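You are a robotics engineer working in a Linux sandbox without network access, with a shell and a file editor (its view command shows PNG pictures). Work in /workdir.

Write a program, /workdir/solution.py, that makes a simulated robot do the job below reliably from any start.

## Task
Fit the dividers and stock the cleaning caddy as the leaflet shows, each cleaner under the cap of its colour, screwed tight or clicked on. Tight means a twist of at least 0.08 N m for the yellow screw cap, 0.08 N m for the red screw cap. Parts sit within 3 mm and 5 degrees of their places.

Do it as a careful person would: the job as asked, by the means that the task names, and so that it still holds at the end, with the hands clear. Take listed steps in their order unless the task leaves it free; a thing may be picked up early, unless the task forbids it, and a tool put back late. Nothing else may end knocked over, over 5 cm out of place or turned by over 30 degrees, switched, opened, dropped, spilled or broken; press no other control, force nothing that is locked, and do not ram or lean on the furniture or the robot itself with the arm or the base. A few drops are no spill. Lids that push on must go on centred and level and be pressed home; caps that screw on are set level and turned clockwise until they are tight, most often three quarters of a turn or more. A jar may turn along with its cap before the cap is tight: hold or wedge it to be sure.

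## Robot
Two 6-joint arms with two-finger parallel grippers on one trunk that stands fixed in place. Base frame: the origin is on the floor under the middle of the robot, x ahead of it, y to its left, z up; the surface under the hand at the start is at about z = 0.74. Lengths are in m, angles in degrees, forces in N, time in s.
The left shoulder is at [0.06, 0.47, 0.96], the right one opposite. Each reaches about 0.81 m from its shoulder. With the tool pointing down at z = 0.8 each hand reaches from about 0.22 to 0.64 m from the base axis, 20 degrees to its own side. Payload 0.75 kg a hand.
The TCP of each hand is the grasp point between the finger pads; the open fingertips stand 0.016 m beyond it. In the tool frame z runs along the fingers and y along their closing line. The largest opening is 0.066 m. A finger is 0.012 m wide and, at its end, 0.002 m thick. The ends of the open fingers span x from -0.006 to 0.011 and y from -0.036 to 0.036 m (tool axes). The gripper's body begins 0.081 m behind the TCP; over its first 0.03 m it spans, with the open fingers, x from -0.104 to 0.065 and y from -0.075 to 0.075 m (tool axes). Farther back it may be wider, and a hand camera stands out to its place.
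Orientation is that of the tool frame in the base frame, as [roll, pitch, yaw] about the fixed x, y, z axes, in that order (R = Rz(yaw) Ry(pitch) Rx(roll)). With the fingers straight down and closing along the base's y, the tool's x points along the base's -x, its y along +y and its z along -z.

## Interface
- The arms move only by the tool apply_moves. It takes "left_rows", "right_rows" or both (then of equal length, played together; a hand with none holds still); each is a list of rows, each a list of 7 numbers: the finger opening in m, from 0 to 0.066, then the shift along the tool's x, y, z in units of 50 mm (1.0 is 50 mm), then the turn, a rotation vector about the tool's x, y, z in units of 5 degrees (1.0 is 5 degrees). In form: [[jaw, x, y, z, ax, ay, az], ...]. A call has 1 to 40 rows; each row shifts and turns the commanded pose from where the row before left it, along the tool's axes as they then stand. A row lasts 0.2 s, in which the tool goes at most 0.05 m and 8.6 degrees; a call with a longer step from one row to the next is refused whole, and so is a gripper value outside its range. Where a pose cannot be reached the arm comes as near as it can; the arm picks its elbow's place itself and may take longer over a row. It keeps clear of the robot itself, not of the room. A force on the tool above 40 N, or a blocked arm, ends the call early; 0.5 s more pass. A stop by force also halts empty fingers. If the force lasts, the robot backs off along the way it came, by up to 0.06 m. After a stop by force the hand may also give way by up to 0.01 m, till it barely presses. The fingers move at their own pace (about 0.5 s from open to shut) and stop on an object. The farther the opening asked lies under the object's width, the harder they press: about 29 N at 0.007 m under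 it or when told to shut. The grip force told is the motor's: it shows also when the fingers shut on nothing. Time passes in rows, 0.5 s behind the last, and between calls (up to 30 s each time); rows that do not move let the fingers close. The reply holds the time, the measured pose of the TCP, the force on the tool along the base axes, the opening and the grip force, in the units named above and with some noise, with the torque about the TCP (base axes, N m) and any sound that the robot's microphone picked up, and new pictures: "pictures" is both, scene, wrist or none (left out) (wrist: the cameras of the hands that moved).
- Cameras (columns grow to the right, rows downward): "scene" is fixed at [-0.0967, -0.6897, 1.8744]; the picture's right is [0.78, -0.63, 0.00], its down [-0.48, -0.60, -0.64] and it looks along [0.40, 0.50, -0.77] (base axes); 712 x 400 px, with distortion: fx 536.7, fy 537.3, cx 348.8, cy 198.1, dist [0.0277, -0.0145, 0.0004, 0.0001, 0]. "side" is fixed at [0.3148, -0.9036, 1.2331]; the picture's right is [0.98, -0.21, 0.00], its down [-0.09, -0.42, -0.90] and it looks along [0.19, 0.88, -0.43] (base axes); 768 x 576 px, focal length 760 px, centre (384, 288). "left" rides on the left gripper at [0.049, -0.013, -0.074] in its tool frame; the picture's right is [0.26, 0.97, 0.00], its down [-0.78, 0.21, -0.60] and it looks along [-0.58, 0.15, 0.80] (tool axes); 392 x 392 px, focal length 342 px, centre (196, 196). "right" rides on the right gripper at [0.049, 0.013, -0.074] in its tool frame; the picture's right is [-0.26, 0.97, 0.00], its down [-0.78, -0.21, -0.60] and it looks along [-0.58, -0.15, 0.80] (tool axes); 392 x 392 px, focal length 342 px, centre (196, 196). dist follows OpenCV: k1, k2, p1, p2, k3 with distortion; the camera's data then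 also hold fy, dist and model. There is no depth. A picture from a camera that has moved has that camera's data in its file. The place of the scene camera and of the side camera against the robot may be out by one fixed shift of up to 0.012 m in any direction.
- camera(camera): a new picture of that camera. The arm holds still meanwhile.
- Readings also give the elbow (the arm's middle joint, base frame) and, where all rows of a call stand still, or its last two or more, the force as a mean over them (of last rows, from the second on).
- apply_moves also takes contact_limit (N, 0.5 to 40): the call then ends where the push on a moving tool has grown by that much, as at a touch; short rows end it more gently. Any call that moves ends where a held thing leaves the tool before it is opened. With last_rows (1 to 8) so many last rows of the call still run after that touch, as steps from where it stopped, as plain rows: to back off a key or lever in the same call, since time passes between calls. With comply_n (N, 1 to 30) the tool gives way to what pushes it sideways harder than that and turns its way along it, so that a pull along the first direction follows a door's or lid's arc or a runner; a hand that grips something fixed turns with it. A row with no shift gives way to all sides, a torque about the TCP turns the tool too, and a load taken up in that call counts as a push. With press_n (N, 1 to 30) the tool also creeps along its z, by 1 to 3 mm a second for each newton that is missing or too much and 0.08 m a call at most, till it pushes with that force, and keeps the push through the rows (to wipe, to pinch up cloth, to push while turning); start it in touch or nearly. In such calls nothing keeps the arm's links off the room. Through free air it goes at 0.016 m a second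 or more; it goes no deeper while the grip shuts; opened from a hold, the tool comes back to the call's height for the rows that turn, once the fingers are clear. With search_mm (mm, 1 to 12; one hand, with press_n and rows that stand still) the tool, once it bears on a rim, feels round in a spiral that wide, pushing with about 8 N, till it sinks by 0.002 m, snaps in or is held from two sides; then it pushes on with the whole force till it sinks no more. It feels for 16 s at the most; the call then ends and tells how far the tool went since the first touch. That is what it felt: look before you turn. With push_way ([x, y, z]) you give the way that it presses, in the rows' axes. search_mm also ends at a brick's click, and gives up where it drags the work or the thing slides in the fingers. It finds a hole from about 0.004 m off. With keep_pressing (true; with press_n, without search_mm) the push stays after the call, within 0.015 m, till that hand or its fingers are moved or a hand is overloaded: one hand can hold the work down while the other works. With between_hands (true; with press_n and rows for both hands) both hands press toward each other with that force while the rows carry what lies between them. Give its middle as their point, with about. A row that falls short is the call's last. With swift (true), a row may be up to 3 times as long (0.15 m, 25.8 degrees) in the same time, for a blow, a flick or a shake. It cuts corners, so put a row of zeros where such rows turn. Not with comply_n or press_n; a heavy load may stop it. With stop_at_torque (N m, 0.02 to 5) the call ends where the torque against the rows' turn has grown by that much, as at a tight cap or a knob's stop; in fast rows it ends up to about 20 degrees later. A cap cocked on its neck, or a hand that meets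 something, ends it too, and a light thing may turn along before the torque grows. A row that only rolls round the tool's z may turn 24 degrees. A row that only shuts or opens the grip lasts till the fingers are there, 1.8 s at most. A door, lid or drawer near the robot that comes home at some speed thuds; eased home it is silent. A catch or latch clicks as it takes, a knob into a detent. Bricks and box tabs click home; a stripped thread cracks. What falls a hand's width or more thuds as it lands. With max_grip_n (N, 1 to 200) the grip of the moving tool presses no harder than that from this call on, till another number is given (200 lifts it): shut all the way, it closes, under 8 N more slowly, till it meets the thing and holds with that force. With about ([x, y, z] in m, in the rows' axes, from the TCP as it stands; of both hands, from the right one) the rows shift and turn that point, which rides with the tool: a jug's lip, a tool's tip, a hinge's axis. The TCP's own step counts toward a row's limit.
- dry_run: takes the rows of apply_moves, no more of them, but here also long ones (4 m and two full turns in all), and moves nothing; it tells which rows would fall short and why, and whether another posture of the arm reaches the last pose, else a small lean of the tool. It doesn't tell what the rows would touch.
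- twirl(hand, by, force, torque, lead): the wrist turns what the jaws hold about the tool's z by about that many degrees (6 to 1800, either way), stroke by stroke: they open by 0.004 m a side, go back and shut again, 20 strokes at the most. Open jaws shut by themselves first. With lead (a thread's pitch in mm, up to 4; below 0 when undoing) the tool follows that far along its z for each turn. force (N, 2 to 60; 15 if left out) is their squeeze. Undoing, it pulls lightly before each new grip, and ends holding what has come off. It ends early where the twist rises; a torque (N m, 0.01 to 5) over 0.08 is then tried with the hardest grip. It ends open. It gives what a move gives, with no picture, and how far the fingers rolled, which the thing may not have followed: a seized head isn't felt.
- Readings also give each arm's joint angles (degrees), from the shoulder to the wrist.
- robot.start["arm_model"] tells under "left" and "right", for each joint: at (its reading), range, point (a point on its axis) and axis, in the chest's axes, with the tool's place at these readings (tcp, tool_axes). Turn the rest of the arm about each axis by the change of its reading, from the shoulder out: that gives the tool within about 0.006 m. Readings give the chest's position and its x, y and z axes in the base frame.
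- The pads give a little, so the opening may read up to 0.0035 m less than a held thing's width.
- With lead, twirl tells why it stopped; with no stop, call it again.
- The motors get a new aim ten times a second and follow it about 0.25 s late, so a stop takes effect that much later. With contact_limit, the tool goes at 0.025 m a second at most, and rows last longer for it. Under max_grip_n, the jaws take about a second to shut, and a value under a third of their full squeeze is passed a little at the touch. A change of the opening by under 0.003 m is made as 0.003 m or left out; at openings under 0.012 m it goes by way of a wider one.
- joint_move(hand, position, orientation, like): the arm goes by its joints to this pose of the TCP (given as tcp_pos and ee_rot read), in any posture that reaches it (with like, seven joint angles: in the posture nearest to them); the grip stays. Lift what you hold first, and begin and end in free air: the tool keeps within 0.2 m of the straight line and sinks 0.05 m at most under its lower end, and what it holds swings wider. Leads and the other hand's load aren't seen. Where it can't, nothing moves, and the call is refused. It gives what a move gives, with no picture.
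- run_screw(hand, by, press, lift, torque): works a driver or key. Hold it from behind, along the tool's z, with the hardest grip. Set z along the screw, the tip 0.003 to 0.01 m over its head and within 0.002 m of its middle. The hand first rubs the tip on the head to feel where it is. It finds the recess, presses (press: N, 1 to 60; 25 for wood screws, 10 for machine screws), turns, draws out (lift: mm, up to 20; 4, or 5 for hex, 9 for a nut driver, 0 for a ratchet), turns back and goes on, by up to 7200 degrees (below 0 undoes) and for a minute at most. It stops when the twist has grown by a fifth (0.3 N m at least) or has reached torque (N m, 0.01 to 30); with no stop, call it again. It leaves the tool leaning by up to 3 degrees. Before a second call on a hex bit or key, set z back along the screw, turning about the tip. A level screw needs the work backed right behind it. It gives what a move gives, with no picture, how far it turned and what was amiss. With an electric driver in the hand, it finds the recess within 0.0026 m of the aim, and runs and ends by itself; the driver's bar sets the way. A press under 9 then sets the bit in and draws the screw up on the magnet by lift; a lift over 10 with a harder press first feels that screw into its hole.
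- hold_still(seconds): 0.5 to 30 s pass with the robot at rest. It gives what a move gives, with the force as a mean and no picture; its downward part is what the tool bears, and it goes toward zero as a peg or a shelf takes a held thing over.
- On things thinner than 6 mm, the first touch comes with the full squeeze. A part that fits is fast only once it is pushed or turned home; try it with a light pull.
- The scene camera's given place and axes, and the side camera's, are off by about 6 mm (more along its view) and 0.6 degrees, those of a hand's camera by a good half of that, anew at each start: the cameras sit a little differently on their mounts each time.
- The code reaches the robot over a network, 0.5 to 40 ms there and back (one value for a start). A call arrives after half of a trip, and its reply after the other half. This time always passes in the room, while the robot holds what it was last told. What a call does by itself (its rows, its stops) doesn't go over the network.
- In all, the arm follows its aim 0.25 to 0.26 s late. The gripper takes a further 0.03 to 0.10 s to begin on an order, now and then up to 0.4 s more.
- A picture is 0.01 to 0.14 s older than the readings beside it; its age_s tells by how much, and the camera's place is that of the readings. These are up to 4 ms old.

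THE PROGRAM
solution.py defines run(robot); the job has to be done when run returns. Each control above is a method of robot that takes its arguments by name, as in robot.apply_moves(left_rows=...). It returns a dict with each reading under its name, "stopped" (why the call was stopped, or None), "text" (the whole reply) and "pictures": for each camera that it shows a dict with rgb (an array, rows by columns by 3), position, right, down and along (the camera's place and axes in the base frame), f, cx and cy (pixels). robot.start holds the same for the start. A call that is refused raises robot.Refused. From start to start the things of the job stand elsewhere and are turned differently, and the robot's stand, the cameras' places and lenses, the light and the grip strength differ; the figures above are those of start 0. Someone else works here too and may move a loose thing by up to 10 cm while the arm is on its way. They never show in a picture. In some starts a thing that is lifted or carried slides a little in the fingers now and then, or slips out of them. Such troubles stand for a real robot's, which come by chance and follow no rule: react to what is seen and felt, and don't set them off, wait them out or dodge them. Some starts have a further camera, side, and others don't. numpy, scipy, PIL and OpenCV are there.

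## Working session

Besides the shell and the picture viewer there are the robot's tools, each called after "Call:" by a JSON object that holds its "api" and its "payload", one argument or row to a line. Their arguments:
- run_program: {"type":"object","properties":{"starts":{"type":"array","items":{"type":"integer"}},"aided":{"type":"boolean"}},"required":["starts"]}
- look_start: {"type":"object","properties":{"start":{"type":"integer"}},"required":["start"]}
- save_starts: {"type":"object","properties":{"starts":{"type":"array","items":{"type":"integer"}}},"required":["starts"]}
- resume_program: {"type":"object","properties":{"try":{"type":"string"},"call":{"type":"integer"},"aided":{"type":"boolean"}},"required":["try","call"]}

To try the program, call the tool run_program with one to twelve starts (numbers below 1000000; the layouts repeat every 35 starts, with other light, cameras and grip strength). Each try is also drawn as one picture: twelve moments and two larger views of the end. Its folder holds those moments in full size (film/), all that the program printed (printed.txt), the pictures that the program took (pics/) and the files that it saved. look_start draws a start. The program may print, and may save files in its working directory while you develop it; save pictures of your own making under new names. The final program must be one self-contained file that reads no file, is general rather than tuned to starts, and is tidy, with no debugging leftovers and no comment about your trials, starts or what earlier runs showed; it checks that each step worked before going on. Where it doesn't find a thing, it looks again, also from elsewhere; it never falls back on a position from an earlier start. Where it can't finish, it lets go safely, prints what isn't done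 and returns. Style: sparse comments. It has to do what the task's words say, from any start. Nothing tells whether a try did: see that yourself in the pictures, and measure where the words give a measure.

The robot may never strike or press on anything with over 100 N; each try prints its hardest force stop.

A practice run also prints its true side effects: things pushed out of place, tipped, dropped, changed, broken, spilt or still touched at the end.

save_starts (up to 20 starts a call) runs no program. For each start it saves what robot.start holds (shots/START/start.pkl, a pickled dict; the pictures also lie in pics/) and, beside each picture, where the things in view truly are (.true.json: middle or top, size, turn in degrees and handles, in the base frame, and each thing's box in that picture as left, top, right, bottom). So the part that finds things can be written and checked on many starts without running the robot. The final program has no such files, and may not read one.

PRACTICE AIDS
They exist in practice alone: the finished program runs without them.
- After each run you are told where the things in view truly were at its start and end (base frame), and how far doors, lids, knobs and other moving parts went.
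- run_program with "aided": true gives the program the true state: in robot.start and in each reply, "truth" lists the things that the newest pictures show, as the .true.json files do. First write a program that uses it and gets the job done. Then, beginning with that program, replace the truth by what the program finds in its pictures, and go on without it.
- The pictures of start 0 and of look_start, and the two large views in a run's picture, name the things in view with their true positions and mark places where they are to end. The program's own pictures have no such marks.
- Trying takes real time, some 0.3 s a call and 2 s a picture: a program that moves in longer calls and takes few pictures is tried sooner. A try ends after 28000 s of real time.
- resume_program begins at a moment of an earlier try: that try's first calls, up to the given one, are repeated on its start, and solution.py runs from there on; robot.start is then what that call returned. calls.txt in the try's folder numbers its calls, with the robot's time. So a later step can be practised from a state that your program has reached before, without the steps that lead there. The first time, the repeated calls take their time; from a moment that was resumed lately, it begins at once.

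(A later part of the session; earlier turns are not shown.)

Call:
{"api": "resume_program", "payload": {
  "try": "069_start7021",
  "call": 578,
  "aided": true
}}

```text
start 7021: the program ran to its end; ended at 815 s after 5 calls; force stops 0; side effects: cleaner red cap is still touched; picture: runs/070_start7021/film.png
truly, at the start (base frame, m): cleaning caddy middle [0.484, -0.049, 0.771], turned 175.0 degrees; long divider middle [0.668, 0.17, 0.772], turned -90.0 degrees; short divider middle [0.628, 0.17, 0.772], turned -90.0 degrees; short divider middle [0.588, 0.17, 0.772], turned -90.0 degrees; yellow bottle middle [0.482, -0.449, 0.8], turned -91.0 degrees; blue can middle [0.485, -0.289, 0.807], turned -91.0 degrees; orange can middle [0.58, -0.371, 0.807], turned -91.0 degrees; green shaker middle [0.578, -0.451, 0.792], turned -91.0 degrees; purple shaker middle [0.581, -0.291, 0.792], turned -91.0 degrees; red bottle middle [0.484, -0.369, 0.8], turned -91.0 degrees; yellow screw cap middle [0.439, 0.338, 0.749], turned -34.0 degrees; blue spray cap middle [0.526, 0.092, 0.76], turned -90.0 degrees; orange spray cap middle [0.461, 0.258, 0.76], turned 14.0 degrees; green shaker lid middle [0.526, 0.17, 0.751], turned -90.0 degrees; purple shaker lid middle [0.448, 0.092, 0.751], turned -90.0 degrees; red screw cap middle [0.526, 0.248, 0.753], turned -90.0 degrees
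truly, at the end (base frame, m): cleaning caddy middle [0.299, 0.035, 0.771], turned -90.0 degrees; long divider middle [0.299, 0.035, 0.772], turned -90.0 degrees; short divider middle [0.3, 0.001, 0.772], turned -180.0 degrees; short divider middle [0.299, 0.07, 0.772], turned -180.0 degrees; yellow bottle middle [0.333, 0.104, 0.8], turned -89.0 degrees; blue can middle [0.333, 0.035, 0.807], turned -92.0 degrees; orange can middle [0.334, -0.033, 0.807], turned -91.0 degrees; green shaker middle [0.264, 0.104, 0.792], turned -91.0 degrees; purple shaker middle [0.265, 0.037, 0.792], turned -88.0 degrees; red bottle middle [0.266, -0.034, 0.8], turned -89.0 degrees; yellow screw cap middle [0.333, 0.104, 0.852], turned -19.0 degrees; blue spray cap middle [0.333, 0.035, 0.86], turned -90.0 degrees; orange spray cap middle [0.334, -0.033, 0.86], turned 15.0 degrees; green shaker lid middle [0.264, 0.104, 0.838], turned -89.0 degrees; purple shaker lid middle [0.265, 0.037, 0.838], turned -89.0 degrees; red screw cap middle [0.272, -0.038, 0.882], turned -93.0 degrees
t: 811.5
left_tcp_pos: [0.2618, -0.0316, 0.8875]
left_ee_rot: [177.4, 0.3, 147.2]
left_contact_force: [0.3, -1.0, 1.9]
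left_wrist_torque: [0.07, 0.08, 0.0]
left_grip_width: 0.0293
left_grasp_force: 24.3
left_joint angles: [68.9, 43.4, 0.0, 56.2, -2.2, 81.7, 36.4]
left_elbow: [0.1501, 0.237, 1.1371]
right_tcp_pos: [0.348, -0.2021, 0.9157]
right_ee_rot: [179.8, 34.1, -57.1]
right_contact_force: [0.6, 0.4, 0.3]
right_wrist_torque: [-0.03, -0.11, -0.09]
right_grip_width: 0.066
right_grasp_force: 0.0
right_joint angles: [26.5, 14.6, 0.0, 106.3, 36.7, 68.3, -113.2]
right_elbow: [0.1791, -0.4111, 1.2351]
left joints allow a turn about the tool's z of: [210.0, -140.0]
chest position: [0.0001, -0.0, 0.9602]
chest axes: [[1.0, 0.0, 0.0], [0.0, 1.0, 0.0], [0.0, 0.0, 1.0]]
{'name': 'red bottle', 'centre': [0.266, -0.034, 0.8], 'size': [0.054, 0.054, 0.112], 'yaw': -89.0, 'tilt': 0, 'foot_top_z': [0.744, 0.856]}
{'name': 'red screw cap', 'centre': [0.272, -0.038, 0.882], 'size': [0.036, 0.036, 0.019], 'yaw': -93.0, 'tilt': 0, 'foot_top_z': [0.872, 0.892]}
taken
{'name': 'red bottle', 'centre': [0.266, -0.034, 0.8], 'size': [0.054, 0.054, 0.112], 'yaw': -89.0, 'tilt': 0, 'foot_top_z': [0.744, 0.856]}
{'name': 'red screw cap', 'centre': [0.272, -0.038, 0.882], 'size': [0.036, 0.036, 0.019], 'yaw': -93.0, 'tilt': 0, 'foot_top_z': [0.872, 0.892]}
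taken
{'name': 'red bottle', 'centre': [0.266, -0.034, 0.8], 'size': [0.054, 0.054, 0.112], 'yaw': -89.0, 'tilt': 0, 'foot_top_z': [0.744, 0.856]}
{'name': 'red screw cap', 'centre': [0.272, -0.038, 0.882], 'size': [0.036, 0.036, 0.019], 'yaw': -93.0, 'tilt': 0, 'foot_top_z': [0.872, 0.892]}
taken
{'name': 'red bottle', 'centre': [0.266, -0.034, 0.8], 'size': [0.054, 0.054, 0.112], 'yaw': -89.0, 'tilt': 0, 'foot_top_z': [0.744, 0.856]}
{'name': 'red screw cap', 'centre': [0.272, -0.038, 0.882], 'size': [0.036, 0.036, 0.019], 'yaw': -93.0, 'tilt': 0, 'foot_top_z': [0.872, 0.892]}
taken
{'name': 'red bottle', 'centre': [0.266, -0.034, 0.8], 'size': [0.054, 0.054, 0.112], 'yaw': -89.0, 'tilt': 0, 'foot_top_z': [0.744, 0.856]}
{'name': 'red screw cap', 'centre': [0.272, -0.038, 0.882], 'size': [0.036, 0.036, 0.019], 'yaw': -93.0, 'tilt': 0, 'foot_top_z': [0.872, 0.892]}
```

```bash
cd /workdir && cp final_069.py solution.py; ls runs/070_start7021/pics | tail -12; python3 mont.py runs/070_start7021 2 1.4 $(ls runs/070_start7021/pics | grep -E "(left|right).png" | tail -2 | cut -d_ -f1); cat src/g_body.py
```

```text
629_left.json
629_left.png
630_right.json
630_right.png
631_scene.json
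631_scene.png
633_scene.json
633_scene.png
FAST, STEADY, SLOW = 0.04, 0.025, 0.008
OPEN = 0.066


class Trouble(Exception):
    pass


def raised(T, dz):
    return frame(T[:3, 3] + UP * dz, T[:3, :3])


@lru_cache(maxsize=None)
def skin(solid, pitch):
    """Points spread over a solid's surface."""
    corners, points = solid.verts, []
    for a, b, c in corners[ConvexHull(corners).simplices]:
        n = int(max(norm(a - b), norm(b - c), norm(c - a)) / pitch) + 1
        points += [a + (b - a) * i / n + (c - a) * j / n for i in range(n + 1) for j in range(n + 1 - i)]
    points = np.vstack([corners, points])
    return points[np.unique(np.rint(points / pitch * 1.5), axis=0, return_index=True)[1]]


@lru_cache(maxsize=None)
def hand_skin(jaw, pitch=0.009):
    return np.vstack([skin(s, pitch) for s in finger_shapes(jaw, False)] + [skin(s, 0.02) for s in GRIPPER])


class Body(Scene):
    """Moving and looking."""

    def __init__(self, robot):
        super().__init__(robot.start)
        self.robot, self.heard = robot, ""

    def call(self, control, **arguments):
        try:
            reply = getattr(self.robot, control)(**arguments)
        except self.robot.Refused as refusal:
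            raise Trouble(f"{control} was refused: {refusal}")
        self.heard += str(reply.get("heard", ""))
        for arm in self.arms:
            arm.sense(reply)
        return reply

    def snap(self, arm):
        return self.robot.camera(camera=arm.name)["pictures"][arm.name]

    def shoot(self, arm):
        pic = Picture(self.snap(arm), arm.gains)
        arm.took(pic)
        return pic

    def look(self, arm, focus):
        return self.observe(arm, self.shoot(arm), self.known(), focus)

    def bones(self, arm, T):
        """Balls that cover the forearm, the hand and its load: their centres and radii."""
        q, y = arm.joints(T, -4 * DEG), max(arm.jaw, arm.width) / MM / 2
        points = arm.chain(arm.q if q is None else q)[1]
        balls = np.array([(3, y, 0, 19), (3, -y, 0, 19), (0, y + 17, -40, 28), (0, -y - 17, -40, 28),
                          (0, 45, -90, 42), (0, -45, -90, 42), (42, 0, -90, 30),
                          (-45, 0, -130, 40), (-90, 0, -125, 38), (0, 0, -150, 45)]) * MM
        balls = np.vstack([balls, np.insert(self.load_skin(arm, 0.03), 3, 0.008, axis=1)])
        fore = np.c_[np.linspace(points[2], points[3], 6), np.full(6, 0.05)]
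        return np.vstack([np.c_[carry(T, balls[:, :3]), balls[:, 3]], fore])

    def other(self, arm):
        return self.left if arm is self.right else self.right

    def apart(self, arm, T, balls=None):
        other = self.other(arm)
        a, b = self.bones(arm, T), self.bones(other, other.where()) if balls is None else balls
        return (np.linalg.norm(a[:, None, :3] - b[:, :3], axis=2) - a[:, 3:] - b[:, 3]).min()

    def room(self, points, skip):
        """How near the points come to any thing."""
        least = min(0.04, KEEP_OUT.distance(points))
        for thing in self.known() + ([] if self.rack.pose is None else [self.tray]):
            if thing in skip:
                continue
            near = carry(inv(thing.where()), points)
            near = near[np.linalg.norm(near - thing.middle, axis=1) < thing.radius + least]
            for solid in thing.solids if len(near) else ():
                least = min(least, solid.distance(near))
        return least

    def load_of(self, arm):
        return [thing for thing in self.known() if thing.rides_on(arm)]

    def load_skin(self, arm, pitch):
        poses = {thing: inv(arm.where()) @ thing.where() for thing in self.load_of(arm)}
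        points = [carry(T, skin(solid, pitch)) for thing, T in poses.items() for solid in thing.solids]
        return np.vstack([np.zeros((0, 3))] + points)

    def clearance(self, arm, T):
        """Room around the hand and its load in free travel; trays are allowed for by height alone."""
        hand = hand_skin(round(arm.width if arm.held else arm.jaw, 3))
        points = carry(T, np.vstack([hand, self.load_skin(arm, 0.015)]))
        return min(self.room(points, self.load_of(arm)), points[:, 2].min() - TABLE - 0.015)

    @staticmethod
    def route(arm, goals, pace, start=None):
        """A joint path through the goals, along straight lines where the joints allow; None if out of range."""
        q = arm.q if start is None else start
        path, T = [], arm.reached(q)
        for goal in goals:
            end = arm.joints(goal, -3 * DEG)
            if end is None:
                return None
            rough = arm.side * (end[0] - q[0] - end[5] + q[5])
            change = goal[:3, :3] @ T[:3, :3].T
            turn = rough + wrap(heading(change) - rough)
            rest, shift = rotvec(about(2, -turn) @ change), goal[:3, 3] - T[:3, 3]
            n = int(max(norm(shift), np.hypot(turn, norm(rest)) / 3.5) / pace) + 1
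            line = [arm.joints(frame(T[:3, 3] + f * shift, about(2, f * turn) @ rot(f * rest) @ T[:3, :3]), -5 * DEG)
                    for f in np.arange(1, n + 1) / n]
            if any(step is None for step in line) or np.abs(np.diff([q] + line, axis=0)).max() > 25 * DEG:
                line = list(np.linspace(q, end, int(norm((end - q) * LEVERS) / pace) + 2)[1:])
            path, T, q = path + line, goal, end
        return path

    def follow(self, paths, free=True):
        """Lead the arms along their joint paths."""
        before = {arm: arm.q for arm in paths}
        rows = {arm: arm.rows(path) for arm, path in paths.items()}
        count = max(map(len, rows.values()))
        rows = {arm: np.array(own + [[arm.jaw] + [0] * 6] * (count - len(own))) for arm, own in rows.items()}
        for first in range(0, count, 40):
            part = {arm.name + "_rows": own[first:first + 40].tolist() for arm, own in rows.items()}
            reply = self.call("apply_moves", **part)
            stopped = reply["stopped"] or ("out of reach" if "out of reach" in reply["text"] else None)
            if stopped:
                for arm in paths:
                    arm.aim = arm.read
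                raise Trouble(f"stopped on the way: {stopped}")
        for arm in self.arms:
            if arm.slipped():
                raise Trouble(f"the {arm.held.name} has slipped")
        for arm in paths if free else ():
            arm.learn(before[arm])

    def move(self, arm, *goals, pace=STEADY, free=True):
        path = self.route(arm, goals, pace)
        if path is None:
            raise Trouble(f"the {arm.name} hand does not reach that far")
        self.follow({arm: path}, free)

    def settle(self, arm, goal, point=(0, 0, 0), within=MM, tries=4):
        """Come down anew until this point of the tool is at its place; the joints stop a little at random."""
        for k in range(tries):
            miss = carry(goal, point) - carry(arm.where(), point)
            if norm(miss[:2]) < within * (1 + k / 8) and abs(miss[2]) < 3.5 * MM:
                return
            self.move(arm, self.drawn_in(arm, raised(goal, 0.007)), goal, pace=0.005)

    @staticmethod
    def drawn_in(arm, T):
        """The pose itself if it is in reach, else the nearest such pose toward the shoulder."""
        inward = (arm.shoulder - T[:3, 3]) * (1, 1, 0)
        for step in np.arange(0, 0.16, 0.01):
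            near = frame(T[:3, 3] + step * inward / norm(inward), T[:3, :3])
            if arm.joints(near) is not None:
                return near
        return T

    def leaned(self, arm, T, pivot):
        """The pose itself if it is in reach, else the pose tipped about the pivot until it is."""
        axis = about(2, self.bearing(arm, pivot))[:, 1]
        for angle in np.arange(0, 12) * DEG:
            near = frame(pivot, rot(-angle * axis)) @ frame(-pivot) @ T
            if arm.joints(near, -DEG) is not None:
                return near
        return T

    def way_to(self, arm, goal, start=None):
        """A joint path to the goal over everything in between."""
        here, best = arm.reached(arm.q if start is None else start), None
        pace, margin = (STEADY, 0.028) if arm.held else (FAST, 0.018)  # a load may have slid down in the fingers
        at_ends = min(margin, self.clearance(arm, here) - MM, self.clearance(arm, goal) - MM)

        def wanted(T):
            return margin if min(norm((T - end)[:2, 3]) for end in (here, goal)) > 0.03 else at_ends

        for rise in (None, 0, 0.02, 0.04, 0.07, 0.1, 0.14):
            level = max(here[2, 3], goal[2, 3]) + (rise or 0)
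            vias = [self.drawn_in(arm, raised(T, level - T[2, 3])) for T in (here, goal) if level > T[2, 3] + MM]
            path = self.route(arm, ([] if rise is None else vias) + [goal], pace, start)
            if path:
                spare = min(self.clearance(arm, T) - wanted(T) for T in map(arm.reached, path))
                if spare >= 0:
                    return path
                if best is None or spare > best[0] + 2 * MM:
                    best = spare, path
        if best is None:
            raise Trouble(f"the {arm.name} hand has no way to go")
        return best[1]

    def way_past(self, arm, goal):
        """A way to the goal past the other arm, if need be round by the arm's own side; None if there is none."""
        path = self.way_to(arm, goal)
        if self.brushes(arm, path):
            path = self.way_to(arm, self.home(arm))
            path = path + self.way_to(arm, goal, path[-1])
        return None if self.brushes(arm, path) else path

    def travel(self, arm, goal):
        """Go to the goal, at half speed near the other arm; that one goes home if it is in the way."""
        path, other, eased = self.way_past(arm, goal), self.other(arm), [arm.q]
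        if path is None:
            self.follow({other: self.way_to(other, self.home(other))})
        for q in path or self.way_to(arm, goal):
            eased += [(eased[-1] + q) / 2, q] if self.apart(arm, arm.reached(q)) < 0.05 else [q]
        self.follow({arm: eased[1:]})

    def brushes(self, arm, path):
        return min(self.apart(arm, arm.reached(q)) for q in path) < min(0.029, self.apart(arm, arm.where()) - MM)

    def back_off(self, arm, height):
        """Rise after a push or a stop."""
        goal = self.drawn_in(arm, raised(arm.where(), height))
        if arm.joints(goal, -3 * DEG) is None:
            goal = arm.reached(np.clip(arm.q - (0, height / LEVERS[1], 0, 0, 0, 0), LOWEST, HIGHEST))
        self.move(arm, goal, pace=0.015, free=False)
        self.take_aim(arm)

    def take_aim(self, arm):
        """Give the motors a known aim, where the arm stands."""
        arm.aim = arm.chain(arm.q - arm.rest(arm.q))[0]
        self.call("joint_move", hand=arm.name, position=arm.aim[:3, 3].tolist(),
                  orientation=Rotation.from_matrix(arm.aim[:3, :3]).as_euler("xyz", degrees=True).tolist(),
                  like=np.degrees(np.insert(arm.q, 2, 0)).tolist())

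    def jaws(self, arm, opening, **options):
        arm.jaw = float(np.clip(opening, 0, OPEN))
        return self.call("apply_moves", **{arm.name + "_rows": [[arm.jaw, 0, 0, 0, 0, 0, 0]]}, **options)

    @staticmethod
    def vantages(arm, target, yaw, lean, distance, swing):
        """Poses in reach whose camera has the target in the middle, each with its distance from the wish."""
        options = [(abs(turn) + abs(tip) + 90 * abs(scale - 1), turn, tip, scale) for turn, tip, scale in product(
            range(-swing, swing + 1, 15), range(-30, 41, 10), (1, 0.85, 1.15, 1.3, 1.5, 0.7))]
        for cost, turn, tip, scale in sorted(options, key=lambda option: option[0]):
            R = pointing(yaw + turn * DEG, lean + tip * DEG)
            T = frame(target - R @ carry(arm.camera.pose, UP * distance * scale), R)
            if T[2, 3] > TABLE + 0.08 and arm.joints(T, 6 * DEG) is not None:
                yield cost, T

    def first_clear(self, arm, options, works=(), passes=()):
        """The first pose that has room, clear of where the other hand works and passes, and a way past the former."""
        works, passes = ([self.bones(self.other(arm), T) for T in poses] for poses in (works, passes))
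        cut_off = []
        for _, T in options:
            homeward = (self.home(arm) - T)[:3, 3]
            way = [(frame(f * homeward) @ T, balls, 0.032 - 0.03 * f) for f in (0, 0.2, 0.4) for balls in works]
            way += [(T, balls, 0.032) for balls in passes]
            if all(self.apart(arm, P, balls) > least for P, balls, least in way) and self.clearance(arm, T) > 0.03:
                if not works or self.way_past(arm, T):
                    return T
                cut_off.append(T)
                if len(cut_off) == 8:
                    break
        if not cut_off:
            raise Trouble(f"the {arm.name} camera has no place to look from")
        return cut_off[0]

    def vantage(self, arm, target, yaw, lean, distance):
        return self.first_clear(arm, self.vantages(arm, target, yaw, lean, distance, 60))

    @staticmethod
    def bearing(arm, point):
        return np.arctan2(*(point - arm.shoulder)[1::-1])

    @staticmethod
    def home(arm):
        return frame((0.3, -0.33 * arm.side, 1.0), pointing(arm.side * 25 * DEG))
```

View /workdir/v/m.png

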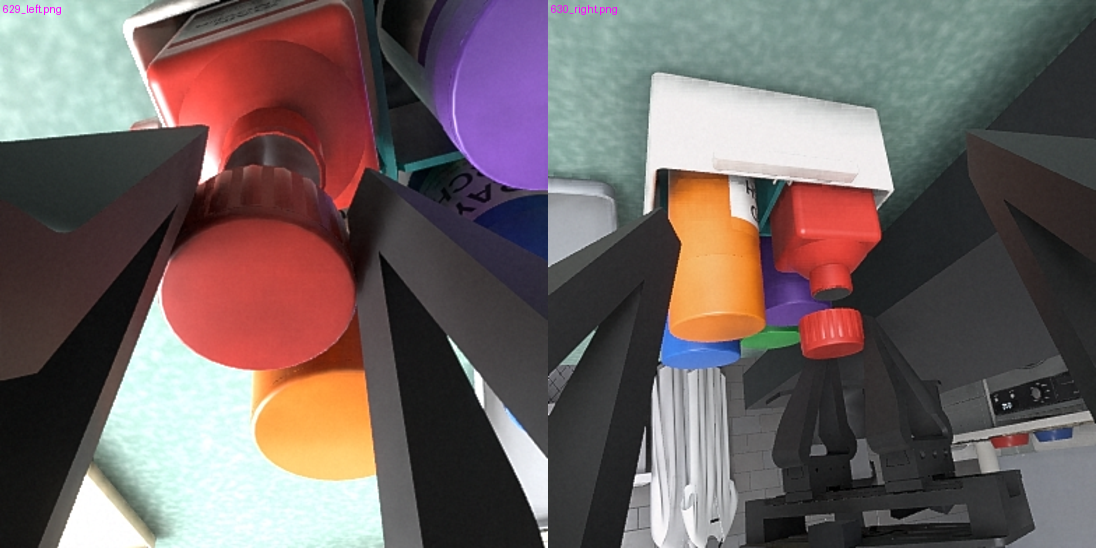

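```bash
cd /workdir && cat src/d_belief.py src/h_search.py
```

```text
SLIP = np.array([4 * MM, 0.7 * MM, 6 * MM, 1.5 * DEG, 6 * DEG, 1.5 * DEG])


def lever(R, p):
    """Maps a shift, and a turn about p, both in the axes R, to a twist about the base origin."""
    return np.block([[R, skew(p) @ R], [np.zeros((3, 3)), R]])


class Belief:
    """A Kalman filter over the errors of both arms, of their cameras and of every thing's pose."""

    def __init__(self):
        self.P, self.members = np.zeros((0, 0)), []

    def enrol(self, member, sigmas):
        first = len(self.P)
        self.P = block_diag(self.P, np.diag(sigmas ** 2))
        self.members.append(member)
        return np.arange(first, len(self.P))

    def fade(self, slots, keep, sigmas):
        self.P[slots] *= keep
        self.P[:, slots] *= keep
        self.P[slots, slots] += sigmas ** 2

    def between(self, camera, node):
        """The node's pose in the camera, how the errors bear on it, and its covariance."""
        C, T = camera.where(), node.where()
        G = np.linalg.solve(lever(C[:3, :3], T[:3, 3]), node.jacobian() - camera.jacobian())
        return inv(C) @ T, G, G @ self.P @ G.T + np.diag(spread(0.1, 0.1, 0.05, 0.05) ** 2)

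    def fuse(self, G, S, fit):
        PG, H = self.P @ G.T, fit.information
        change = PG @ np.linalg.solve(S, fit.step)
        self.P -= PG @ np.linalg.solve(np.eye(6) + H @ S, H) @ PG.T
        self.P = (self.P + self.P.T) / 2
        for member in self.members:
            member.correct(change[member.slots])


class Node:
    """An estimated pose, held in the frame of the hand or thing that carries it."""

    label = (0, 0)

    def __init__(self, belief, name, solids=(), pose=None, parent=None, sigmas=np.zeros(6)):
        self.belief, self.name, self.solids, self.pose, self.parent = belief, name, solids, pose, parent
        self.slots = belief.enrol(self, sigmas)

    def where(self):
        return self.pose if self.parent is None else self.parent.where() @ self.pose

    def jacobian(self):
        J = np.zeros((6, len(self.belief.P))) if self.parent is None else self.parent.jacobian()
        axes = np.eye(3) if self.parent is None else self.parent.where()[:3, :3]
        J[:, self.slots] += lever(axes, self.where()[:3, 3])
        return J

    def correct(self, change):
        if self.pose is not None:
            self.pose = nudge(self.pose, change)

    def loosen(self, sigmas):
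        self.belief.fade(self.slots, 1, sigmas)

    def slide(self, share, sigmas=SLIP):
        """Allow for a held thing's slip: it shifts between the pads and swings about the line through them."""
        B = np.linalg.inv(lever(np.eye(3), self.pose[:3, 3])) * sigmas * share
        self.belief.P[np.ix_(self.slots, self.slots)] += B @ B.T

    def put(self, pose, sigmas, parent=None):
        self.pose, self.parent = pose, parent
        self.belief.fade(self.slots, 0, sigmas)

    def hand_to(self, parent):
        T, J, P = self.where(), self.jacobian(), self.belief.P
        if parent is None:
            M = np.linalg.solve(lever(np.eye(3), T[:3, 3]), J)
        else:
            M = np.linalg.solve(lever(parent.where()[:3, :3], T[:3, 3]), J - parent.jacobian())
            T = inv(parent.where()) @ T
        P[self.slots] = M @ P
        P[:, self.slots] = P @ M.T
        self.pose, self.parent = T, parent


class Thing(Node):
    def __init__(self, belief, name, kind, paint, solids):
        super().__init__(belief, name, solids)
        self.kind, self.paint, self.seat, self.origin = kind, paint, None, None
        self.fast = self.doubted = self.fallen = False
        corners = np.vstack([solid.verts for solid in solids])
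        self.half, self.height = corners.max(0)[:2], corners[:, 2].max()
        self.painted = max(solid.verts[:, 2].max() for solid in solids if solid.paint == paint)
        if kind in ("can", "shaker"):
            self.label = 0.4 * self.height, 0.27 * self.height
        self.middle = UP * self.height / 2
        self.radius = np.linalg.norm(corners - self.middle, axis=1).max()

    def rides_on(self, carrier):
        return self.parent is carrier or isinstance(self.parent, Thing) and self.parent.rides_on(carrier)

    def lies(self):
        return self.parent is None and tilt(self.pose) > 60 * DEG

    def corners(self):
        return carry(self.where(), np.vstack([solid.verts for solid in self.solids]))

    def centre(self):
        return carry(self.where(), self.middle)

    def top(self):
        return carry(self.where(), UP * self.height)
# views over the table: the point in their middle, and the hand's turn and lean in degrees
SURVEY = {"left": ((0.54, 0.13, 0), (0.47, 0.27, -10), (0.45, 0.08, 15), (0.65, 0.15, -45, 10)),
          "right": ((0.55, -0.38, 0), (0.56, -0.35, 35), (0.52, -0.13, 0), (0.52, -0.1, -35))}


class Search(Body):
    """Finding the things."""

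    def overview(self, arm, x, y, turn=0, lean=-8):
        target = np.array([x, y, TABLE + 0.03])
        return self.vantage(arm, target, self.bearing(arm, target) + turn * DEG, lean * DEG, 0.38)

    def study(self, arm, pic, wanted):
        if any(divider.pose is None or divider in wanted for divider in self.racked()):
            self.find_rack(arm, pic)
        shares = self.observe(arm, pic, self.known(), self.things)
        missing = [thing for thing in self.loose(self.caps + self.cleaners) if thing.pose is None or thing.doubted]
        for thing in dict.fromkeys(missing + wanted):
            enough = CLEAR_FIT if thing in self.loose(self.cleaners) else GOOD_FIT
            if shares.get(thing, 0) < enough and self.find(arm, pic, thing):
                shares[thing] = 1.0
        return shares

    def find_rack(self, arm, pic):
        """In their tray's clips the dividers hide each other's borders, so they are first found as one."""
        clips = {divider: y for divider, y in zip(self.dividers, CLIPS) if divider in self.racked()}
        before, self.rack.solids = {divider: divider.pose for divider in clips}, rack_shape(clips)
        for divider in clips:
            divider.pose = None
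        found = self.find(arm, pic, self.rack)
        for divider, y in clips.items():
            divider.pose = before[divider]
            if found:
                divider.put(standing(0, y * MM, 0), spread(1.5, 0.5, 0.7, 0.5), self.rack)
                divider.hand_to(None)

    def calibrate(self, arm, shots):
        """The fingers show where the camera sits on the hand; the picture that agrees best with the rest is used."""
        fits = []
        for pic in shots:
            arm.took(pic)
            fits.append(self.fit_fingers(arm, pic))
        fits = [fit for fit in fits if fit[2] and fit[2].share > 0.6]
        if fits:
            self.belief.fuse(*min(fits, key=lambda a: sum(norm((a[2].step - b[2].step)[:3]) for b in fits)))

    def survey(self):
        """Look over the table. The pictures are gone through twice, as the first pass finds the wrists' errors."""
        shots = {arm: [] for arm in self.arms}
        for arm in self.arms:
            arm.jaw = OPEN
        for k in range(4):
            self.follow({arm: self.way_to(arm, self.overview(arm, *SURVEY[arm.name][k])) for arm in self.arms})
            for arm in self.arms:
                shots[arm].append(self.snap(arm))
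        for arm in self.arms:
            arm.gains = white_balance(shots[arm])
            shots[arm] = [Picture(data, arm.gains) for data in shots[arm]]
            self.calibrate(arm, shots[arm])
        prior = self.belief.P.copy()
        for _ in range(2):
            self.belief.P = prior.copy()
            for thing in [*self.things, self.rack]:
                thing.pose = None
            for arm in self.arms:
                arm.errors[[0, *range(6, 18)]] = 0
            for k in range(4):
                for arm in self.arms:
                    arm.took(shots[arm][k])
                for arm in self.arms:
                    pic = shots[arm][k]
                    shares = self.study(arm, pic, [])
                    if shares.get(self.caddy, 0) < GOOD_FIT:
                        shares[self.caddy] = float(self.find(arm, pic, self.caddy))
                    self.read_label(arm, pic, shares)

    def read_label(self, arm, pic, shares):
        side = self.label_side(arm, pic) if shares.get(self.caddy, 0) > GOOD_FIT else 0
        if side:
            self.label_known = True
            self.caddy.pose = self.caddy.pose @ standing(0, 0, 0, (side < 0) * np.pi)
        return side != 0

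    def seek(self, arm, thing):
        """Look for a thing around its last known place, then all over the table."""
        arm = self.other(arm) if arm.held else arm
        spots = [] if thing.pose is None else [(*thing.centre()[:2], turn) for turn in (0, 40, -40)]
        tries = [(arm, spot) for spot in spots + list(SURVEY[arm.name])]
        tries += [(each, (x, -y * each.side, turn)) for each in (arm, self.other(arm))
                  for x, y, turn in product((0.55, 0.33), (0.1, 0.28, 0.45), (-25, 25))]
        for each, spot in tries:
            if each.held:
                continue
            try:
                self.travel(each, self.overview(each, *spot))
            except Trouble:
                continue
            if self.study(each, self.shoot(each), [thing]).get(thing, 0) > GOOD_FIT:
                return
        raise Trouble(f"the {thing.name} cannot be found")

    def find_label(self):
        """Look at the caddy's long walls until one of them tells where the label is."""
        eyes = [arm for arm in (self.right, self.left) if arm.held is None]
        for eye, distance, turn in product(eyes, (0.28, 0.34), (0, np.pi)):
            ahead = self.bearing(eye, self.caddy.centre())
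            facing = ahead + wrap(heading(self.caddy.where()) + np.pi / 2 - ahead, np.pi) + turn
            try:
                self.travel(eye, self.vantage(eye, self.caddy.centre(), wrap(facing), 0, distance))
            except Trouble:
                continue
            pic = self.shoot(eye)
            if self.read_label(eye, pic, self.study(eye, pic, [self.caddy])):
                return
```

```bash
cd /workdir && cat src/f_scene.py; cat src/b_things.py
```

```text
FAIR_FIT, GOOD_FIT, CLEAR_FIT = 0.32, 0.42, 0.6
PLAINNESS = {"screw cap": 0, "push cap": 0, "bottle": 1, "caddy": 2, "can": 3, "shaker": 3, "divider": 4}
# how far a guess may be off in height, lean and heading
LEEWAY = {"caddy": (0.2, 0.1, 8), "divider": (1, 0.7, 8), "rack": (0.5, 0.2, 6), "bottle": (1.5, 0.2, 12),
          "fallen": (5, 6, 8)}
DEBUG = False  # dbg


class Scene:
    """The things of the job, and what the hands' cameras tell about them."""

    def __init__(self, start):
        belief = self.belief = Belief()
        self.left, self.right = Arm(belief, "left", start), Arm(belief, "right", start)
        self.arms = (self.left, self.right)
        self.caddy = Thing(belief, "caddy", "caddy", "white", caddy_shape())
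        self.dividers = [Thing(belief, "long divider", "divider", "teal", long_shape())] + [
            Thing(belief, f"short divider {k}", "divider", "teal", short_shape()) for k in (1, 2)]
        self.cleaners = [Thing(belief, f"{colour} {kind}", kind, colour, CLEANER_SHAPES[kind](colour))
                         for colour, kind, _, _ in STOCK]
        self.caps = [Thing(belief, f"{colour} cap", "screw cap" if kind == "bottle" else "push cap", colour,
                           cap_shape(colour, *CAP_SIZES[kind])) for colour, kind, _, _ in STOCK]
        self.rack = Thing(belief, "rack", "rack", "teal", rack_shape(dict(zip(self.dividers, CLIPS))))
        self.tray = Thing(belief, "tray", "tray", "none", tray_shape())
        self.tray.put(np.eye(4), np.zeros(6), self.rack)
        self.things = [self.caddy] + self.dividers + self.cleaners + self.caps
        self.label_known = False

    def known(self):
        return [thing for thing in self.things if thing.pose is not None]

    def cap_on(self, thing):
        return next((cap for cap in self.caps if cap.parent is thing), None)

    @staticmethod
    def loose(things):
        return [thing for thing in things if thing.parent is None]

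    def racked(self):
        return [divider for divider in self.loose(self.dividers) if not divider.fallen]

    def pieces(self, C, without=None, toward=None):
        """The solids that a camera at C may see; with toward, only those in line with that thing."""
        back = inv(C)
        pieces = [("stand", ROBOT_STAND, back)]
        for thing in self.known():
            T = back @ thing.where()
            if thing is not without and (toward is None or self.in_line(C[:3, 3], thing, toward)):
                pieces += [(thing.name, solid, T) for solid in thing.solids]
        for arm in self.arms:
            T = back @ arm.where()
            if arm.fingers is not without:
                own = norm(C[:3, 3] - arm.camera.where()[:3, 3]) < MM
                solids = finger_shapes(round(arm.width, 4), False) + ([] if own else GRIPPER)
                pieces += [(arm.name, solid, T) for solid in solids]
        return pieces

    @staticmethod
    def in_line(eye, a, b):
        u, v = a.centre() - eye, b.centre() - eye
        apart = np.arccos(np.clip(u @ v / norm(u) / norm(v), -1, 1))
        return apart < np.arcsin(min(1, a.radius / norm(u))) + np.arcsin(min(1, b.radius / norm(v))) + 0.1

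    def fit(self, arm, pic, node, within=None):
        T, G, S = self.belief.between(arm.camera, node)
        others = self.pieces(arm.camera.where(), node, node if isinstance(node, Thing) else None)
        return G, S, trace(pic, node, T, S, others, within)

    def fit_fingers(self, arm, pic):
        arm.fingers.solids = finger_shapes(round(arm.width, 4), True)
        return self.fit(arm, pic, arm.fingers)

    @staticmethod
    def in_view(arm, pic, thing):
        Q = carry(inv(arm.camera.where()), thing.centre())
        margin = thing.radius / max(Q[2], 0.05) * pic.focal[0] * 0.7
        return Q[2] > 0.03 and norm(Q) < 0.65 and pic.inside(pic.project(Q[None]), -margin)[0]

    def observe(self, arm, pic, things, focus):
        """Refine the things' poses from a picture, the plainest first; returns the share found of each outline."""
        shares, eye = {}, arm.camera.where()[:3, 3]
        queue = [thing for thing in things if thing.pose is not None and self.in_view(arm, pic, thing)]
        queue.sort(key=lambda thing: (PLAINNESS[thing.kind], norm(thing.centre() - eye)))
        for last in (False, True):
            waiting, queue = queue, []
            for thing in waiting:
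                fitted = thing.fast and thing in self.dividers
                if fitted and (self.caddy in queue or shares.get(self.caddy, 1) < GOOD_FIT):
                    queue.append(thing)  # its few borders are easily mistaken while the caddy is in doubt
                    continue
                G, S, fit = self.fit(arm, pic, thing)
                if fit is None or self.mistakable(arm, thing, S):
                    continue
                if fit.share < CLEAR_FIT:
                    if not last:
                        queue.append(thing)
                        continue
                    if fit.points < 30 or fitted or self.hidden(arm, pic, thing):
                        continue
                    if thing in [self.cap_on(sought) or sought for sought in focus]:
                        G, S, fit = self.refit(arm, pic, thing, fit) or (G, S, fit)
                if fit.share > GOOD_FIT:
                    self.belief.fuse(G, S, fit._replace(information=fit.information * ramp(fit.share, 0.35, 0.8)))
                shares[thing], thing.doubted = fit.share, fit.share < (GOOD_FIT if thing.doubted else 0.15)
        return shares

    def mistakable(self, arm, thing, S):
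        """Whether a divider's place is so uncertain that its neighbour could be taken for it."""
        across = arm.camera.where()[:3, :3].T @ thing.where()[:3, 1]
        return thing in self.dividers and across @ S[:3, :3] @ across > 0.011 ** 2

    def hidden(self, arm, pic, thing):
        return (thing is not self.caddy and not thing.rides_on(arm)
                and self.filled(arm.camera.where(), pic, thing, thing.where())[0] < 0.25)

    def refit(self, arm, pic, thing, poor):
        """A clearly better fit on the idea that the thing has been pushed, or has slid in the fingers."""
        saved, moved = self.belief.P.copy(), thing.parent if thing.fast else thing
        if moved.parent in self.arms:
            moved.slide(1)
        elif moved.parent in self.cleaners:
            moved.loosen(spread(3, 3, 4, 0))
        else:
            moved.loosen(spread(6, 1, 3 if moved.kind == "divider" else 0.5, 4))
        G, S, fit = self.fit(arm, pic, thing)
        if fit and fit.share > max(0.52, poor.share + 0.25) and fit.points > 0.6 * poor.points:
            print('   refit',thing.name,'%.2f -> %.2f'%(poor.share,fit.share),fit.step/U)  # dbg
            return G, S, fit
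        self.belief.P = saved

    @staticmethod
    def on_level(C, pic, uv, z):
        rays = pic.rays(uv) @ C[:3, :3].T
        return C[:3, 3] + rays * ((z - C[2, 3]) / np.minimum(rays[:, 2], -0.05))[:, None]

    @staticmethod
    def silhouette(C, pic, thing, pose, paint, grow=0):
        mask, T = np.zeros(pic.rgb.shape[:2], np.uint8), inv(C) @ pose
        for solid in thing.solids:
            Q = carry(T, solid.verts)
            if solid.paint == paint and Q[:, 2].min() > 0.01:
                cv2.fillConvexPoly(mask, cv2.convexHull(np.rint(pic.project(Q)).astype(np.int32)), 1)
        return cv2.dilate(mask, np.ones((2 * grow + 1,) * 2, np.uint8)) > 0

    def unclaimed(self, C, pic, thing):
        """Where the picture has the thing's paint and no other known thing accounts for it."""
        mask = pic.paint[thing.paint] > 0.5
        for other in self.known():
            if other is not thing and any(solid.paint == thing.paint for solid in other.solids):
                mask &= ~self.silhouette(C, pic, other, other.where(), thing.paint, 3)
        return mask

    def blob_guesses(self, C, pic, thing):
        mask, foot, guesses = self.unclaimed(C, pic, thing), TABLE + TRAY, []
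        _, labels, stats, _ = cv2.connectedComponentsWithStats(mask.astype(np.uint8), connectivity=4)
        for k in 1 + np.flatnonzero(stats[1:, cv2.CC_STAT_AREA] > 120):
            blob, options = np.argwhere(labels == k)[:, ::-1], []
            for level in (0.15, 0.3, 0.45, 0.6, 0.75) if thing in self.cleaners else (0.55,):
                points = self.on_level(C, pic, blob, foot + level * thing.height)[:, :2]
                centre, yaw = points.mean(0), 0.0
                if thing.kind == "divider":
                    along = np.linalg.eigh(np.cov(points.T))[1][:, 1]
                    ends = np.percentile((points - centre) @ along, [1, 99])
                    slant = thing.height * abs((centre - C[:2, 3]) @ along) / (C[2, 3] - foot - level * thing.height)
                    if not 0.55 < np.ptp(ends) / (2 * thing.half[0] + slant) < 1.2:
                        continue
                    centre, yaw = centre + along * ends.mean(), np.arctan2(along[1], along[0])
                if 0.15 < centre[0] < (0.77 if thing.kind == "divider" else 0.72) and abs(centre[1]) < 0.65:
                    shape = self.silhouette(C, pic, thing, standing(*centre, foot, yaw), thing.paint)
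                    covered, area = (shape & mask).sum(), shape.sum()
                    if covered > (0.07 if thing in self.cleaners else 0.15) * area and len(blob) < 1.8 * area:
                        options.append((covered - 0.2 * area, centre, yaw))
            if options:
                _, centre, yaw = max(options, key=lambda option: option[0])
                guesses += [(standing(*centre, foot, yaw + turn * DEG), blob)
                            for turn in ((0, 30, -30) if thing.kind == "bottle" else (0,))]
        return guesses

    def lying_guesses(self, C, pic, cleaner):
        """Lay a cleaner, either way round, along each patch of its paint, or along two that its label may part."""
        mask, level = self.unclaimed(C, pic, cleaner), TABLE + TRAY + cleaner.half[0]
        _, labels, stats, _ = cv2.connectedComponentsWithStats(cv2.medianBlur(mask.astype(np.uint8), 5))
        large = [k for k in 1 + np.argsort(-stats[1:, cv2.CC_STAT_AREA])[:4] if stats[k, cv2.CC_STAT_AREA] > 300]
        for pair in combinations_with_replacement(large, 2):
            blob = np.argwhere(np.isin(labels, pair))[:, ::-1]
            centre, sides, angle = cv2.minAreaRect(np.float32(self.on_level(C, pic, blob, level)[:, :2]))
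            if 0.8 < max(sides) / cleaner.painted < 1.8 and min(sides) < 0.09 and 0.15 < centre[0] < 0.75:
                for yaw in np.radians([angle, angle + 180]) + np.pi / 2 * (sides[1] > sides[0]):
                    yield lying(*centre, level, yaw) @ frame(-UP * cleaner.painted / 2), blob

    def fallen_guesses(self, C, pic, cleaner, upright):
        """A cleaner that has fallen may lie; and standing or lying, it may be propped on its tray's rim."""
        def propped(T, turn):
            return frame(5 * MM * UP) @ T @ frame(cleaner.middle, rot(turn)) @ frame(-cleaner.middle)

        flat = list(self.lying_guesses(C, pic, cleaner))
        return (flat + [(propped(T, (0, slope * DEG, 0)), blob) for T, blob in flat for slope in (10, -10)]
                + [(propped(T, np.eye(3)[axis] * slope * DEG), blob)
                   for T, blob in upright for axis, slope in product((0, 1), (15, -15))])

    def rack_guesses(self, C, pic):
        """Slide the rack's shape, at many headings, over each large patch of its paint."""
        mask, foot, peaks = self.unclaimed(C, pic, self.rack), TABLE + TRAY, []
        vote = (np.where(mask, 1, -1) * (1 - pic.paint["dark"])).astype(np.float32)
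        vote = cv2.copyMakeBorder(cv2.resize(vote, None, fx=0.5, fy=0.5, interpolation=cv2.INTER_AREA), *[24] * 4, 0)
        _, _, stats, middles = cv2.connectedComponentsWithStats(mask.astype(np.uint8))
        last = self.rack.pose
        yaws = np.arange(0, 360, 12) * DEG if last is None else heading(last) + np.arange(-36, 37, 12) * DEG
        for uv in middles[1:][stats[1:, cv2.CC_STAT_AREA] > 700]:
            for yaw in yaws:
                at = uv
                for _ in range(2):
                    pose = standing(*self.on_level(C, pic, at, foot + 0.03)[0, :2], foot, yaw)
                    shape = self.silhouette(C, pic, self.rack, pose, "teal")[::2, ::2].astype(np.float32)
                    _, score, _, shift = cv2.minMaxLoc(cv2.matchTemplate(vote, shape, cv2.TM_CCORR))
                    at = at + 2 * (np.array(shift) - 24)
                peaks.append((score, standing(*self.on_level(C, pic, at, foot + 0.03)[0, :2], foot, yaw)))
        peaks.sort(key=lambda peak: -peak[0])
        return [(T, np.argwhere(mask & self.silhouette(C, pic, self.rack, T, "teal", 20))[:, ::-1])
                for score, T in peaks[:3] if score > 300]

    def caddy_guesses(self, C, pic):
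        """Slide the rim's shape, at many headings, over a map of all that is not table."""
        pitch, corner = 4 * MM, np.array([0.05, -0.6])
        cells = np.stack(np.meshgrid(np.arange(190), np.arange(300), indexing="ij"), -1)
        Q = carry(inv(C), np.dstack([corner + cells * pitch, np.full(cells.shape[:2], TABLE + CADDY_RIM)]))
        uv = pic.project(np.maximum(Q, (-9, -9, 0.01)).reshape(-1, 3)).reshape(cells.shape)
        solid = pic.paint["white"]
        if any(thing.parent is self.caddy for thing in self.known()):
            solid = np.max([solid] + [pic.paint[name] for name in HUES], axis=0)
        seen = pic.inside(uv) * (1 - sample(pic.paint["dark"], uv))
        top = (seen * (sample(solid, uv) - 0.5)).astype(np.float32)
        offsets = np.stack(np.meshgrid(*[np.arange(-38, 39) * pitch] * 2, indexing="ij"), -1)
        peaks, last = [], 0 if self.caddy.pose is None else heading(self.caddy.where())
        for yaw in last + np.radians(np.arange(-90, 90, 10)):
            out = (np.abs(offsets @ about(2, yaw)[:2, :2]) - (0.105, 0.069)).max(-1)
            inner, ring = out < 0, (out > 0.008) & (out < 0.032)
            score = cv2.filter2D(top, -1, inner / inner.sum() - ring / ring.sum(), borderType=cv2.BORDER_CONSTANT)
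            score[int((0.68 - corner[0]) / pitch):] = -1
            cell = np.unravel_index(score.argmax(), score.shape)
            peaks.append((score.max(), standing(*(corner + np.array(cell) * pitch), TABLE, yaw)))
        peaks.sort(key=lambda peak: -peak[0])
        return [(T, None) for score, T in peaks[:4] if score > 0.3]

    def filled(self, C, pic, thing, pose):
        """How much of the thing shows at this pose, and the share of that which has its paint; labels are left out."""
        T = inv(C) @ pose
        corners = pic.project(np.maximum(np.vstack([carry(T, solid.verts) for solid in thing.solids]), (-9, -9, 0.02)))
        uv = np.stack(np.meshgrid(*np.linspace(corners.min(0), corners.max(0), 30).T), -1).reshape(-1, 2)
        rays = pic.rays(uv)
        which, depth = cast([(thing.name, solid, T) for solid in thing.solids], rays)
        uv, rays, depth, which = (a[which >= 0] for a in (uv, rays, depth, which))
        shown = pic.inside(uv, 0) & (cast(self.pieces(C, thing, thing), rays)[1] > depth)
        plain = shown & (np.array([solid.paint for solid in thing.solids])[which] == thing.paint)
        if thing in self.cleaners:
            plain &= carry(inv(T), rays * depth[:, None])[:, 2] > 0.68 * thing.height
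        if plain.sum() < 5:
            return shown.sum() / max(len(shown), 1), 0.0
        painted = sample(pic.paint[thing.paint], uv[None, plain]) > (0.5 if thing is self.caddy else 0.2)
        return shown.mean(), painted.mean()

    def find(self, arm, pic, thing):
        """Search a picture for a thing, wherever it may stand; a cleaner that has got lost may have fallen."""
        C, best = arm.camera.where(), None
        before, saved = (thing.pose, thing.parent), self.belief.P.copy()
        guesses = (self.caddy_guesses(C, pic) if thing is self.caddy
                   else self.rack_guesses(C, pic) if thing is self.rack else self.blob_guesses(C, pic, thing))
        if thing in self.cleaners and thing.pose is not None:
            guesses += self.fallen_guesses(C, pic, thing, guesses)
        for T, blob in guesses:
            fallen = tilt(T) > DEG
            sigmas = spread(50, *LEEWAY.get("fallen" if fallen else thing.kind, (2, 0.2, 0.5)))
            thing.put(T, sigmas)
            G, S, fit = self.fit(arm, pic, thing, within=12)
            if fit is None or fit.points < (100 if thing in (self.caddy, self.rack) else 25):
                continue
            thing.pose = C @ nudge(inv(C) @ T, fit.step)
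            shown, fill = self.filled(C, pic, thing, thing.pose)
            fill = ramp(fill, 0.7, 0.9) if thing in self.caps else ramp(fill, 0.55, 0.8)
            merit = fit.share * ramp(shown, 0.45, 0.65) * fill * (0.72 if fallen else 1)
            if blob is not None:
                merit *= self.silhouette(C, pic, thing, thing.pose, thing.paint, 2)[blob[:, 1], blob[:, 0]].mean() ** 2
            if DEBUG: print('      ',thing.name,thing.pose[:3,3],'share %.2f n %d shown %.2f fill %.2f merit %.2f'%(fit.share,fit.points,shown,fill,merit),self.crowded(thing))  # dbg
            if merit > (best[0] if best else 0.42) and not self.crowded(thing):
                best = merit, T, sigmas, thing.pose, fit
        if best is None:
            (thing.pose, thing.parent), self.belief.P = before, saved
            return False
        # start anew from the fitted place, so that the guess's own error is not laid to the arm
        _, guess, sigmas, found, fit = best
        sight, turn = found[:3, 3] - C[:3, 3], about(2, heading(found @ inv(guess)))
        thing.put(frame(C[:3, 3] + sight * (guess - C)[2, 3] / sight[2], turn @ guess[:3, :3]), sigmas)
        T, G, S = self.belief.between(arm.camera, thing)
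        self.belief.fuse(G, S, fit._replace(step=gap(T, inv(C) @ found)))
        thing.doubted = False
        self.label_known &= thing is not self.caddy
        return True

    def crowded(self, thing):
        """Whether this pose would put the thing and another loose one in the same place."""
        for other in self.known():
            if other is not thing and other.parent is None and not other.doubted:
                for a, b in ((thing, other), (other, thing)):
                    if a in self.cleaners and a.lies():
                        continue
                    if (np.abs(carry(inv(a.where()), b.centre())[:2]) < a.half + 0.3 * b.half.min()).all():
                        return True
        return False

    def label_side(self, arm, pic):
        """+1 if the picture shows the label where the caddy's pose has it, -1 if opposite, 0 if it cannot tell."""
        C, T = arm.camera.where(), self.caddy.where()
        for side in (1, -1):
            patch = carry(T, MM * np.array(block(np.arange(-38, 39, 4), (-70 * side,), np.arange(20, 45, 4))))
            sight = C[:3, 3] - patch.mean(0)
            if -side * T[:3, 1] @ sight < 0.17 * norm(sight):
                continue
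            Q = carry(inv(C), patch)
            distance = np.linalg.norm(Q, axis=1)
            uv = pic.project(Q)
            shown = pic.inside(uv) & (cast(self.pieces(C), Q / distance[:, None])[1] > distance - 3 * MM)
            if shown.mean() > 0.35:
                teal, white = (sample(pic.paint[name], uv[None, shown]).mean() for name in ("teal", "white"))
                print('   label',arm.name,side,'shown %.2f teal %.2f white %.2f'%(shown.mean(),teal,white))  # dbg
                return side if teal > 0.25 else -side if teal < 0.04 and white > 0.5 else 0
        return 0
def caddy_shape():
    solids = [Solid(block((-102.6, 102.6), (-67.5, 67.5), (0, 4)), "white", traced=False),
              Solid(block((-44.4, 44.4), (-69.8, -69.5), (15.5, 48.4)), "teal")]
    for s in (1, -1):
        solids += [Solid(block((-105, 105), (s * 66.8, s * 69.5), (0, 62.3)), "white"),
                   Solid(block((s * 102.3, s * 105), (-69.5, 69.5), (0, 62.3)), "white"),
                   Solid(block((s * 105, s * 117.2), (-39.7, 39.7), (58.5, 62)), "white"),
                   Solid(block((s * 96.5, s * 102.6), (-4.5, 4.5), (4, 57)), "white", traced=False)]
        for xs in ((-39, -30), (30, 39)):
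            solids.append(Solid(block(xs, (s * 61, s * 67.5), (4, 57)), "white", traced=False))
    return solids


def long_shape():
    teeth = ((-100.8, -36.8), (-32.2, 32.2), (36.8, 100.8))
    return [Solid(block((-100.8, 100.8), (-1.5, 1.5), (0, 27.5)), "teal")] + [
        Solid(block(xs, (-1.5, 1.5), (26, 55.9)), "teal") for xs in teeth]


def short_shape():
    return [Solid(block((-65.4, 65.4), (-1.5, 1.5), (28.3, 55.9)), "teal")] + [
        Solid(block((s * 2.3, s * 65.4), (-1.5, 1.5), (0, 30)), "teal") for s in (1, -1)]


def rack_shape(clips):
    return [Solid(solid.verts / MM + (0, y, 0), "teal") for divider, y in clips.items() for solid in divider.solids]


def tray_shape():
    """The rim and the clips of the tray that holds the dividers and the caps, about its middle pair of clips."""
    return ([Solid(block((s * 117, s * 125), (-68, 230), (0, 13)), "none") for s in (1, -1)]
            + [Solid(block((-125, 125), ys, (0, 13)), "none") for ys in ((-68, -60), (222, 230))]
            + [Solid(block((s * 34, s * 46), (y - 6, y + 6), (0, 16)), "none") for s in (1, -1) for y in CLIPS])


def bottle_shape(colour):
    body = [rounded(24.6, 2.2, 0), rounded(26.6, 4.2, 2), rounded(26.6, 4.2, 83.8), rounded(23, 1, 87.4)]
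    return [Solid(np.vstack(body), colour), Solid(lathe((25, 87.4), (11.7, 101)), colour),
            Solid(lathe((11.7, 101), (11.7, 110.6)), colour), Solid(lathe((10.7, 110.6), (10.7, 110.8)), "metal")]


def can_shape(colour):
    return [Solid(lathe((24.7, 0), (24.7, 101.4), (23.7, 102.4)), colour),
            Solid(lathe((21.2, 102.4), (10.9, 115.4)), "metal"), Solid(lathe((5.2, 115.4), (5.2, 125)), "metal")]


def shaker_shape(colour):
    return [Solid(lathe((26.7, 0), (26.7, 84.1), (25.7, 85.1)), colour),
            Solid(lathe((23.3, 85.1), (23.3, 94), (22.3, 95)), "metal")]


def cap_shape(colour, radius, height):
    return [Solid(lathe((radius, 0), (radius, height - 0.6), (radius - 0.6, height)), colour)]


@lru_cache(maxsize=None)
def finger_shapes(jaw, traced):
    y = jaw / MM / 2
    tips = [Solid(block((-1.35, 8.28), (s * y, s * (y + 2.63)), (14.9,))
                  + block((-22.7, 20.5), (s * (y + 5.8), s * (y + 28.1)), (-45,)), "dark", traced) for s in (1, -1)]
    return tips + [Solid(block((-25, 25), (s * (y + 5), s * (y + 36)), (-45, -66)), "dark", False) for s in (1, -1)]


GRIPPER = [Solid(block(*spans), "dark", False) for spans in (
    ((-25, 25), (-75, 75), (-115, -78)), ((25, 68), (-25, 25), (-102, -80)),
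    ((-115, -25), (-22, 22), (-160, -100)), ((-30, 30), (-35, 35), (-230, -115)))]
ROBOT_STAND = Solid(block((-300, 190), (-700, 700), (600, 823)), "none", False)
KEEP_OUT = Solid(block((-300, 190), (-700, 700), (600, 845)), "none", False)

# the leaflet's plan, seen from the label: colour, kind, column and row, in the order of its steps
STOCK = (("yellow", "bottle", -1, 1), ("blue", "can", 0, 1), ("orange", "can", 1, 1),
         ("green", "shaker", -1, -1), ("purple", "shaker", 0, -1), ("red", "bottle", 1, -1))
CELL = (69 * MM, 34 * MM)
CADDY_FLOOR = 4 * MM
CADDY_RIM = 62 * MM
TRAY = 4 * MM
CLIPS = (-40, 0, 40)
CLEANER_SHAPES = {"bottle": bottle_shape, "can": can_shape, "shaker": shaker_shape}
CAP_SIZES = {"bottle": (17.5, 19.0), "can": (24.9, 31.8), "shaker": (27.4, 14.9)}
# how high a cap's foot stands on its cleaner when it is laid on, and when it is fast
CAP_RESTS = {"bottle": 104 * MM, "can": 101 * MM, "shaker": 87.3 * MM}
CAP_SEATS = {"bottle": 98.3 * MM, "can": 100 * MM, "shaker": 86.3 * MM}
```

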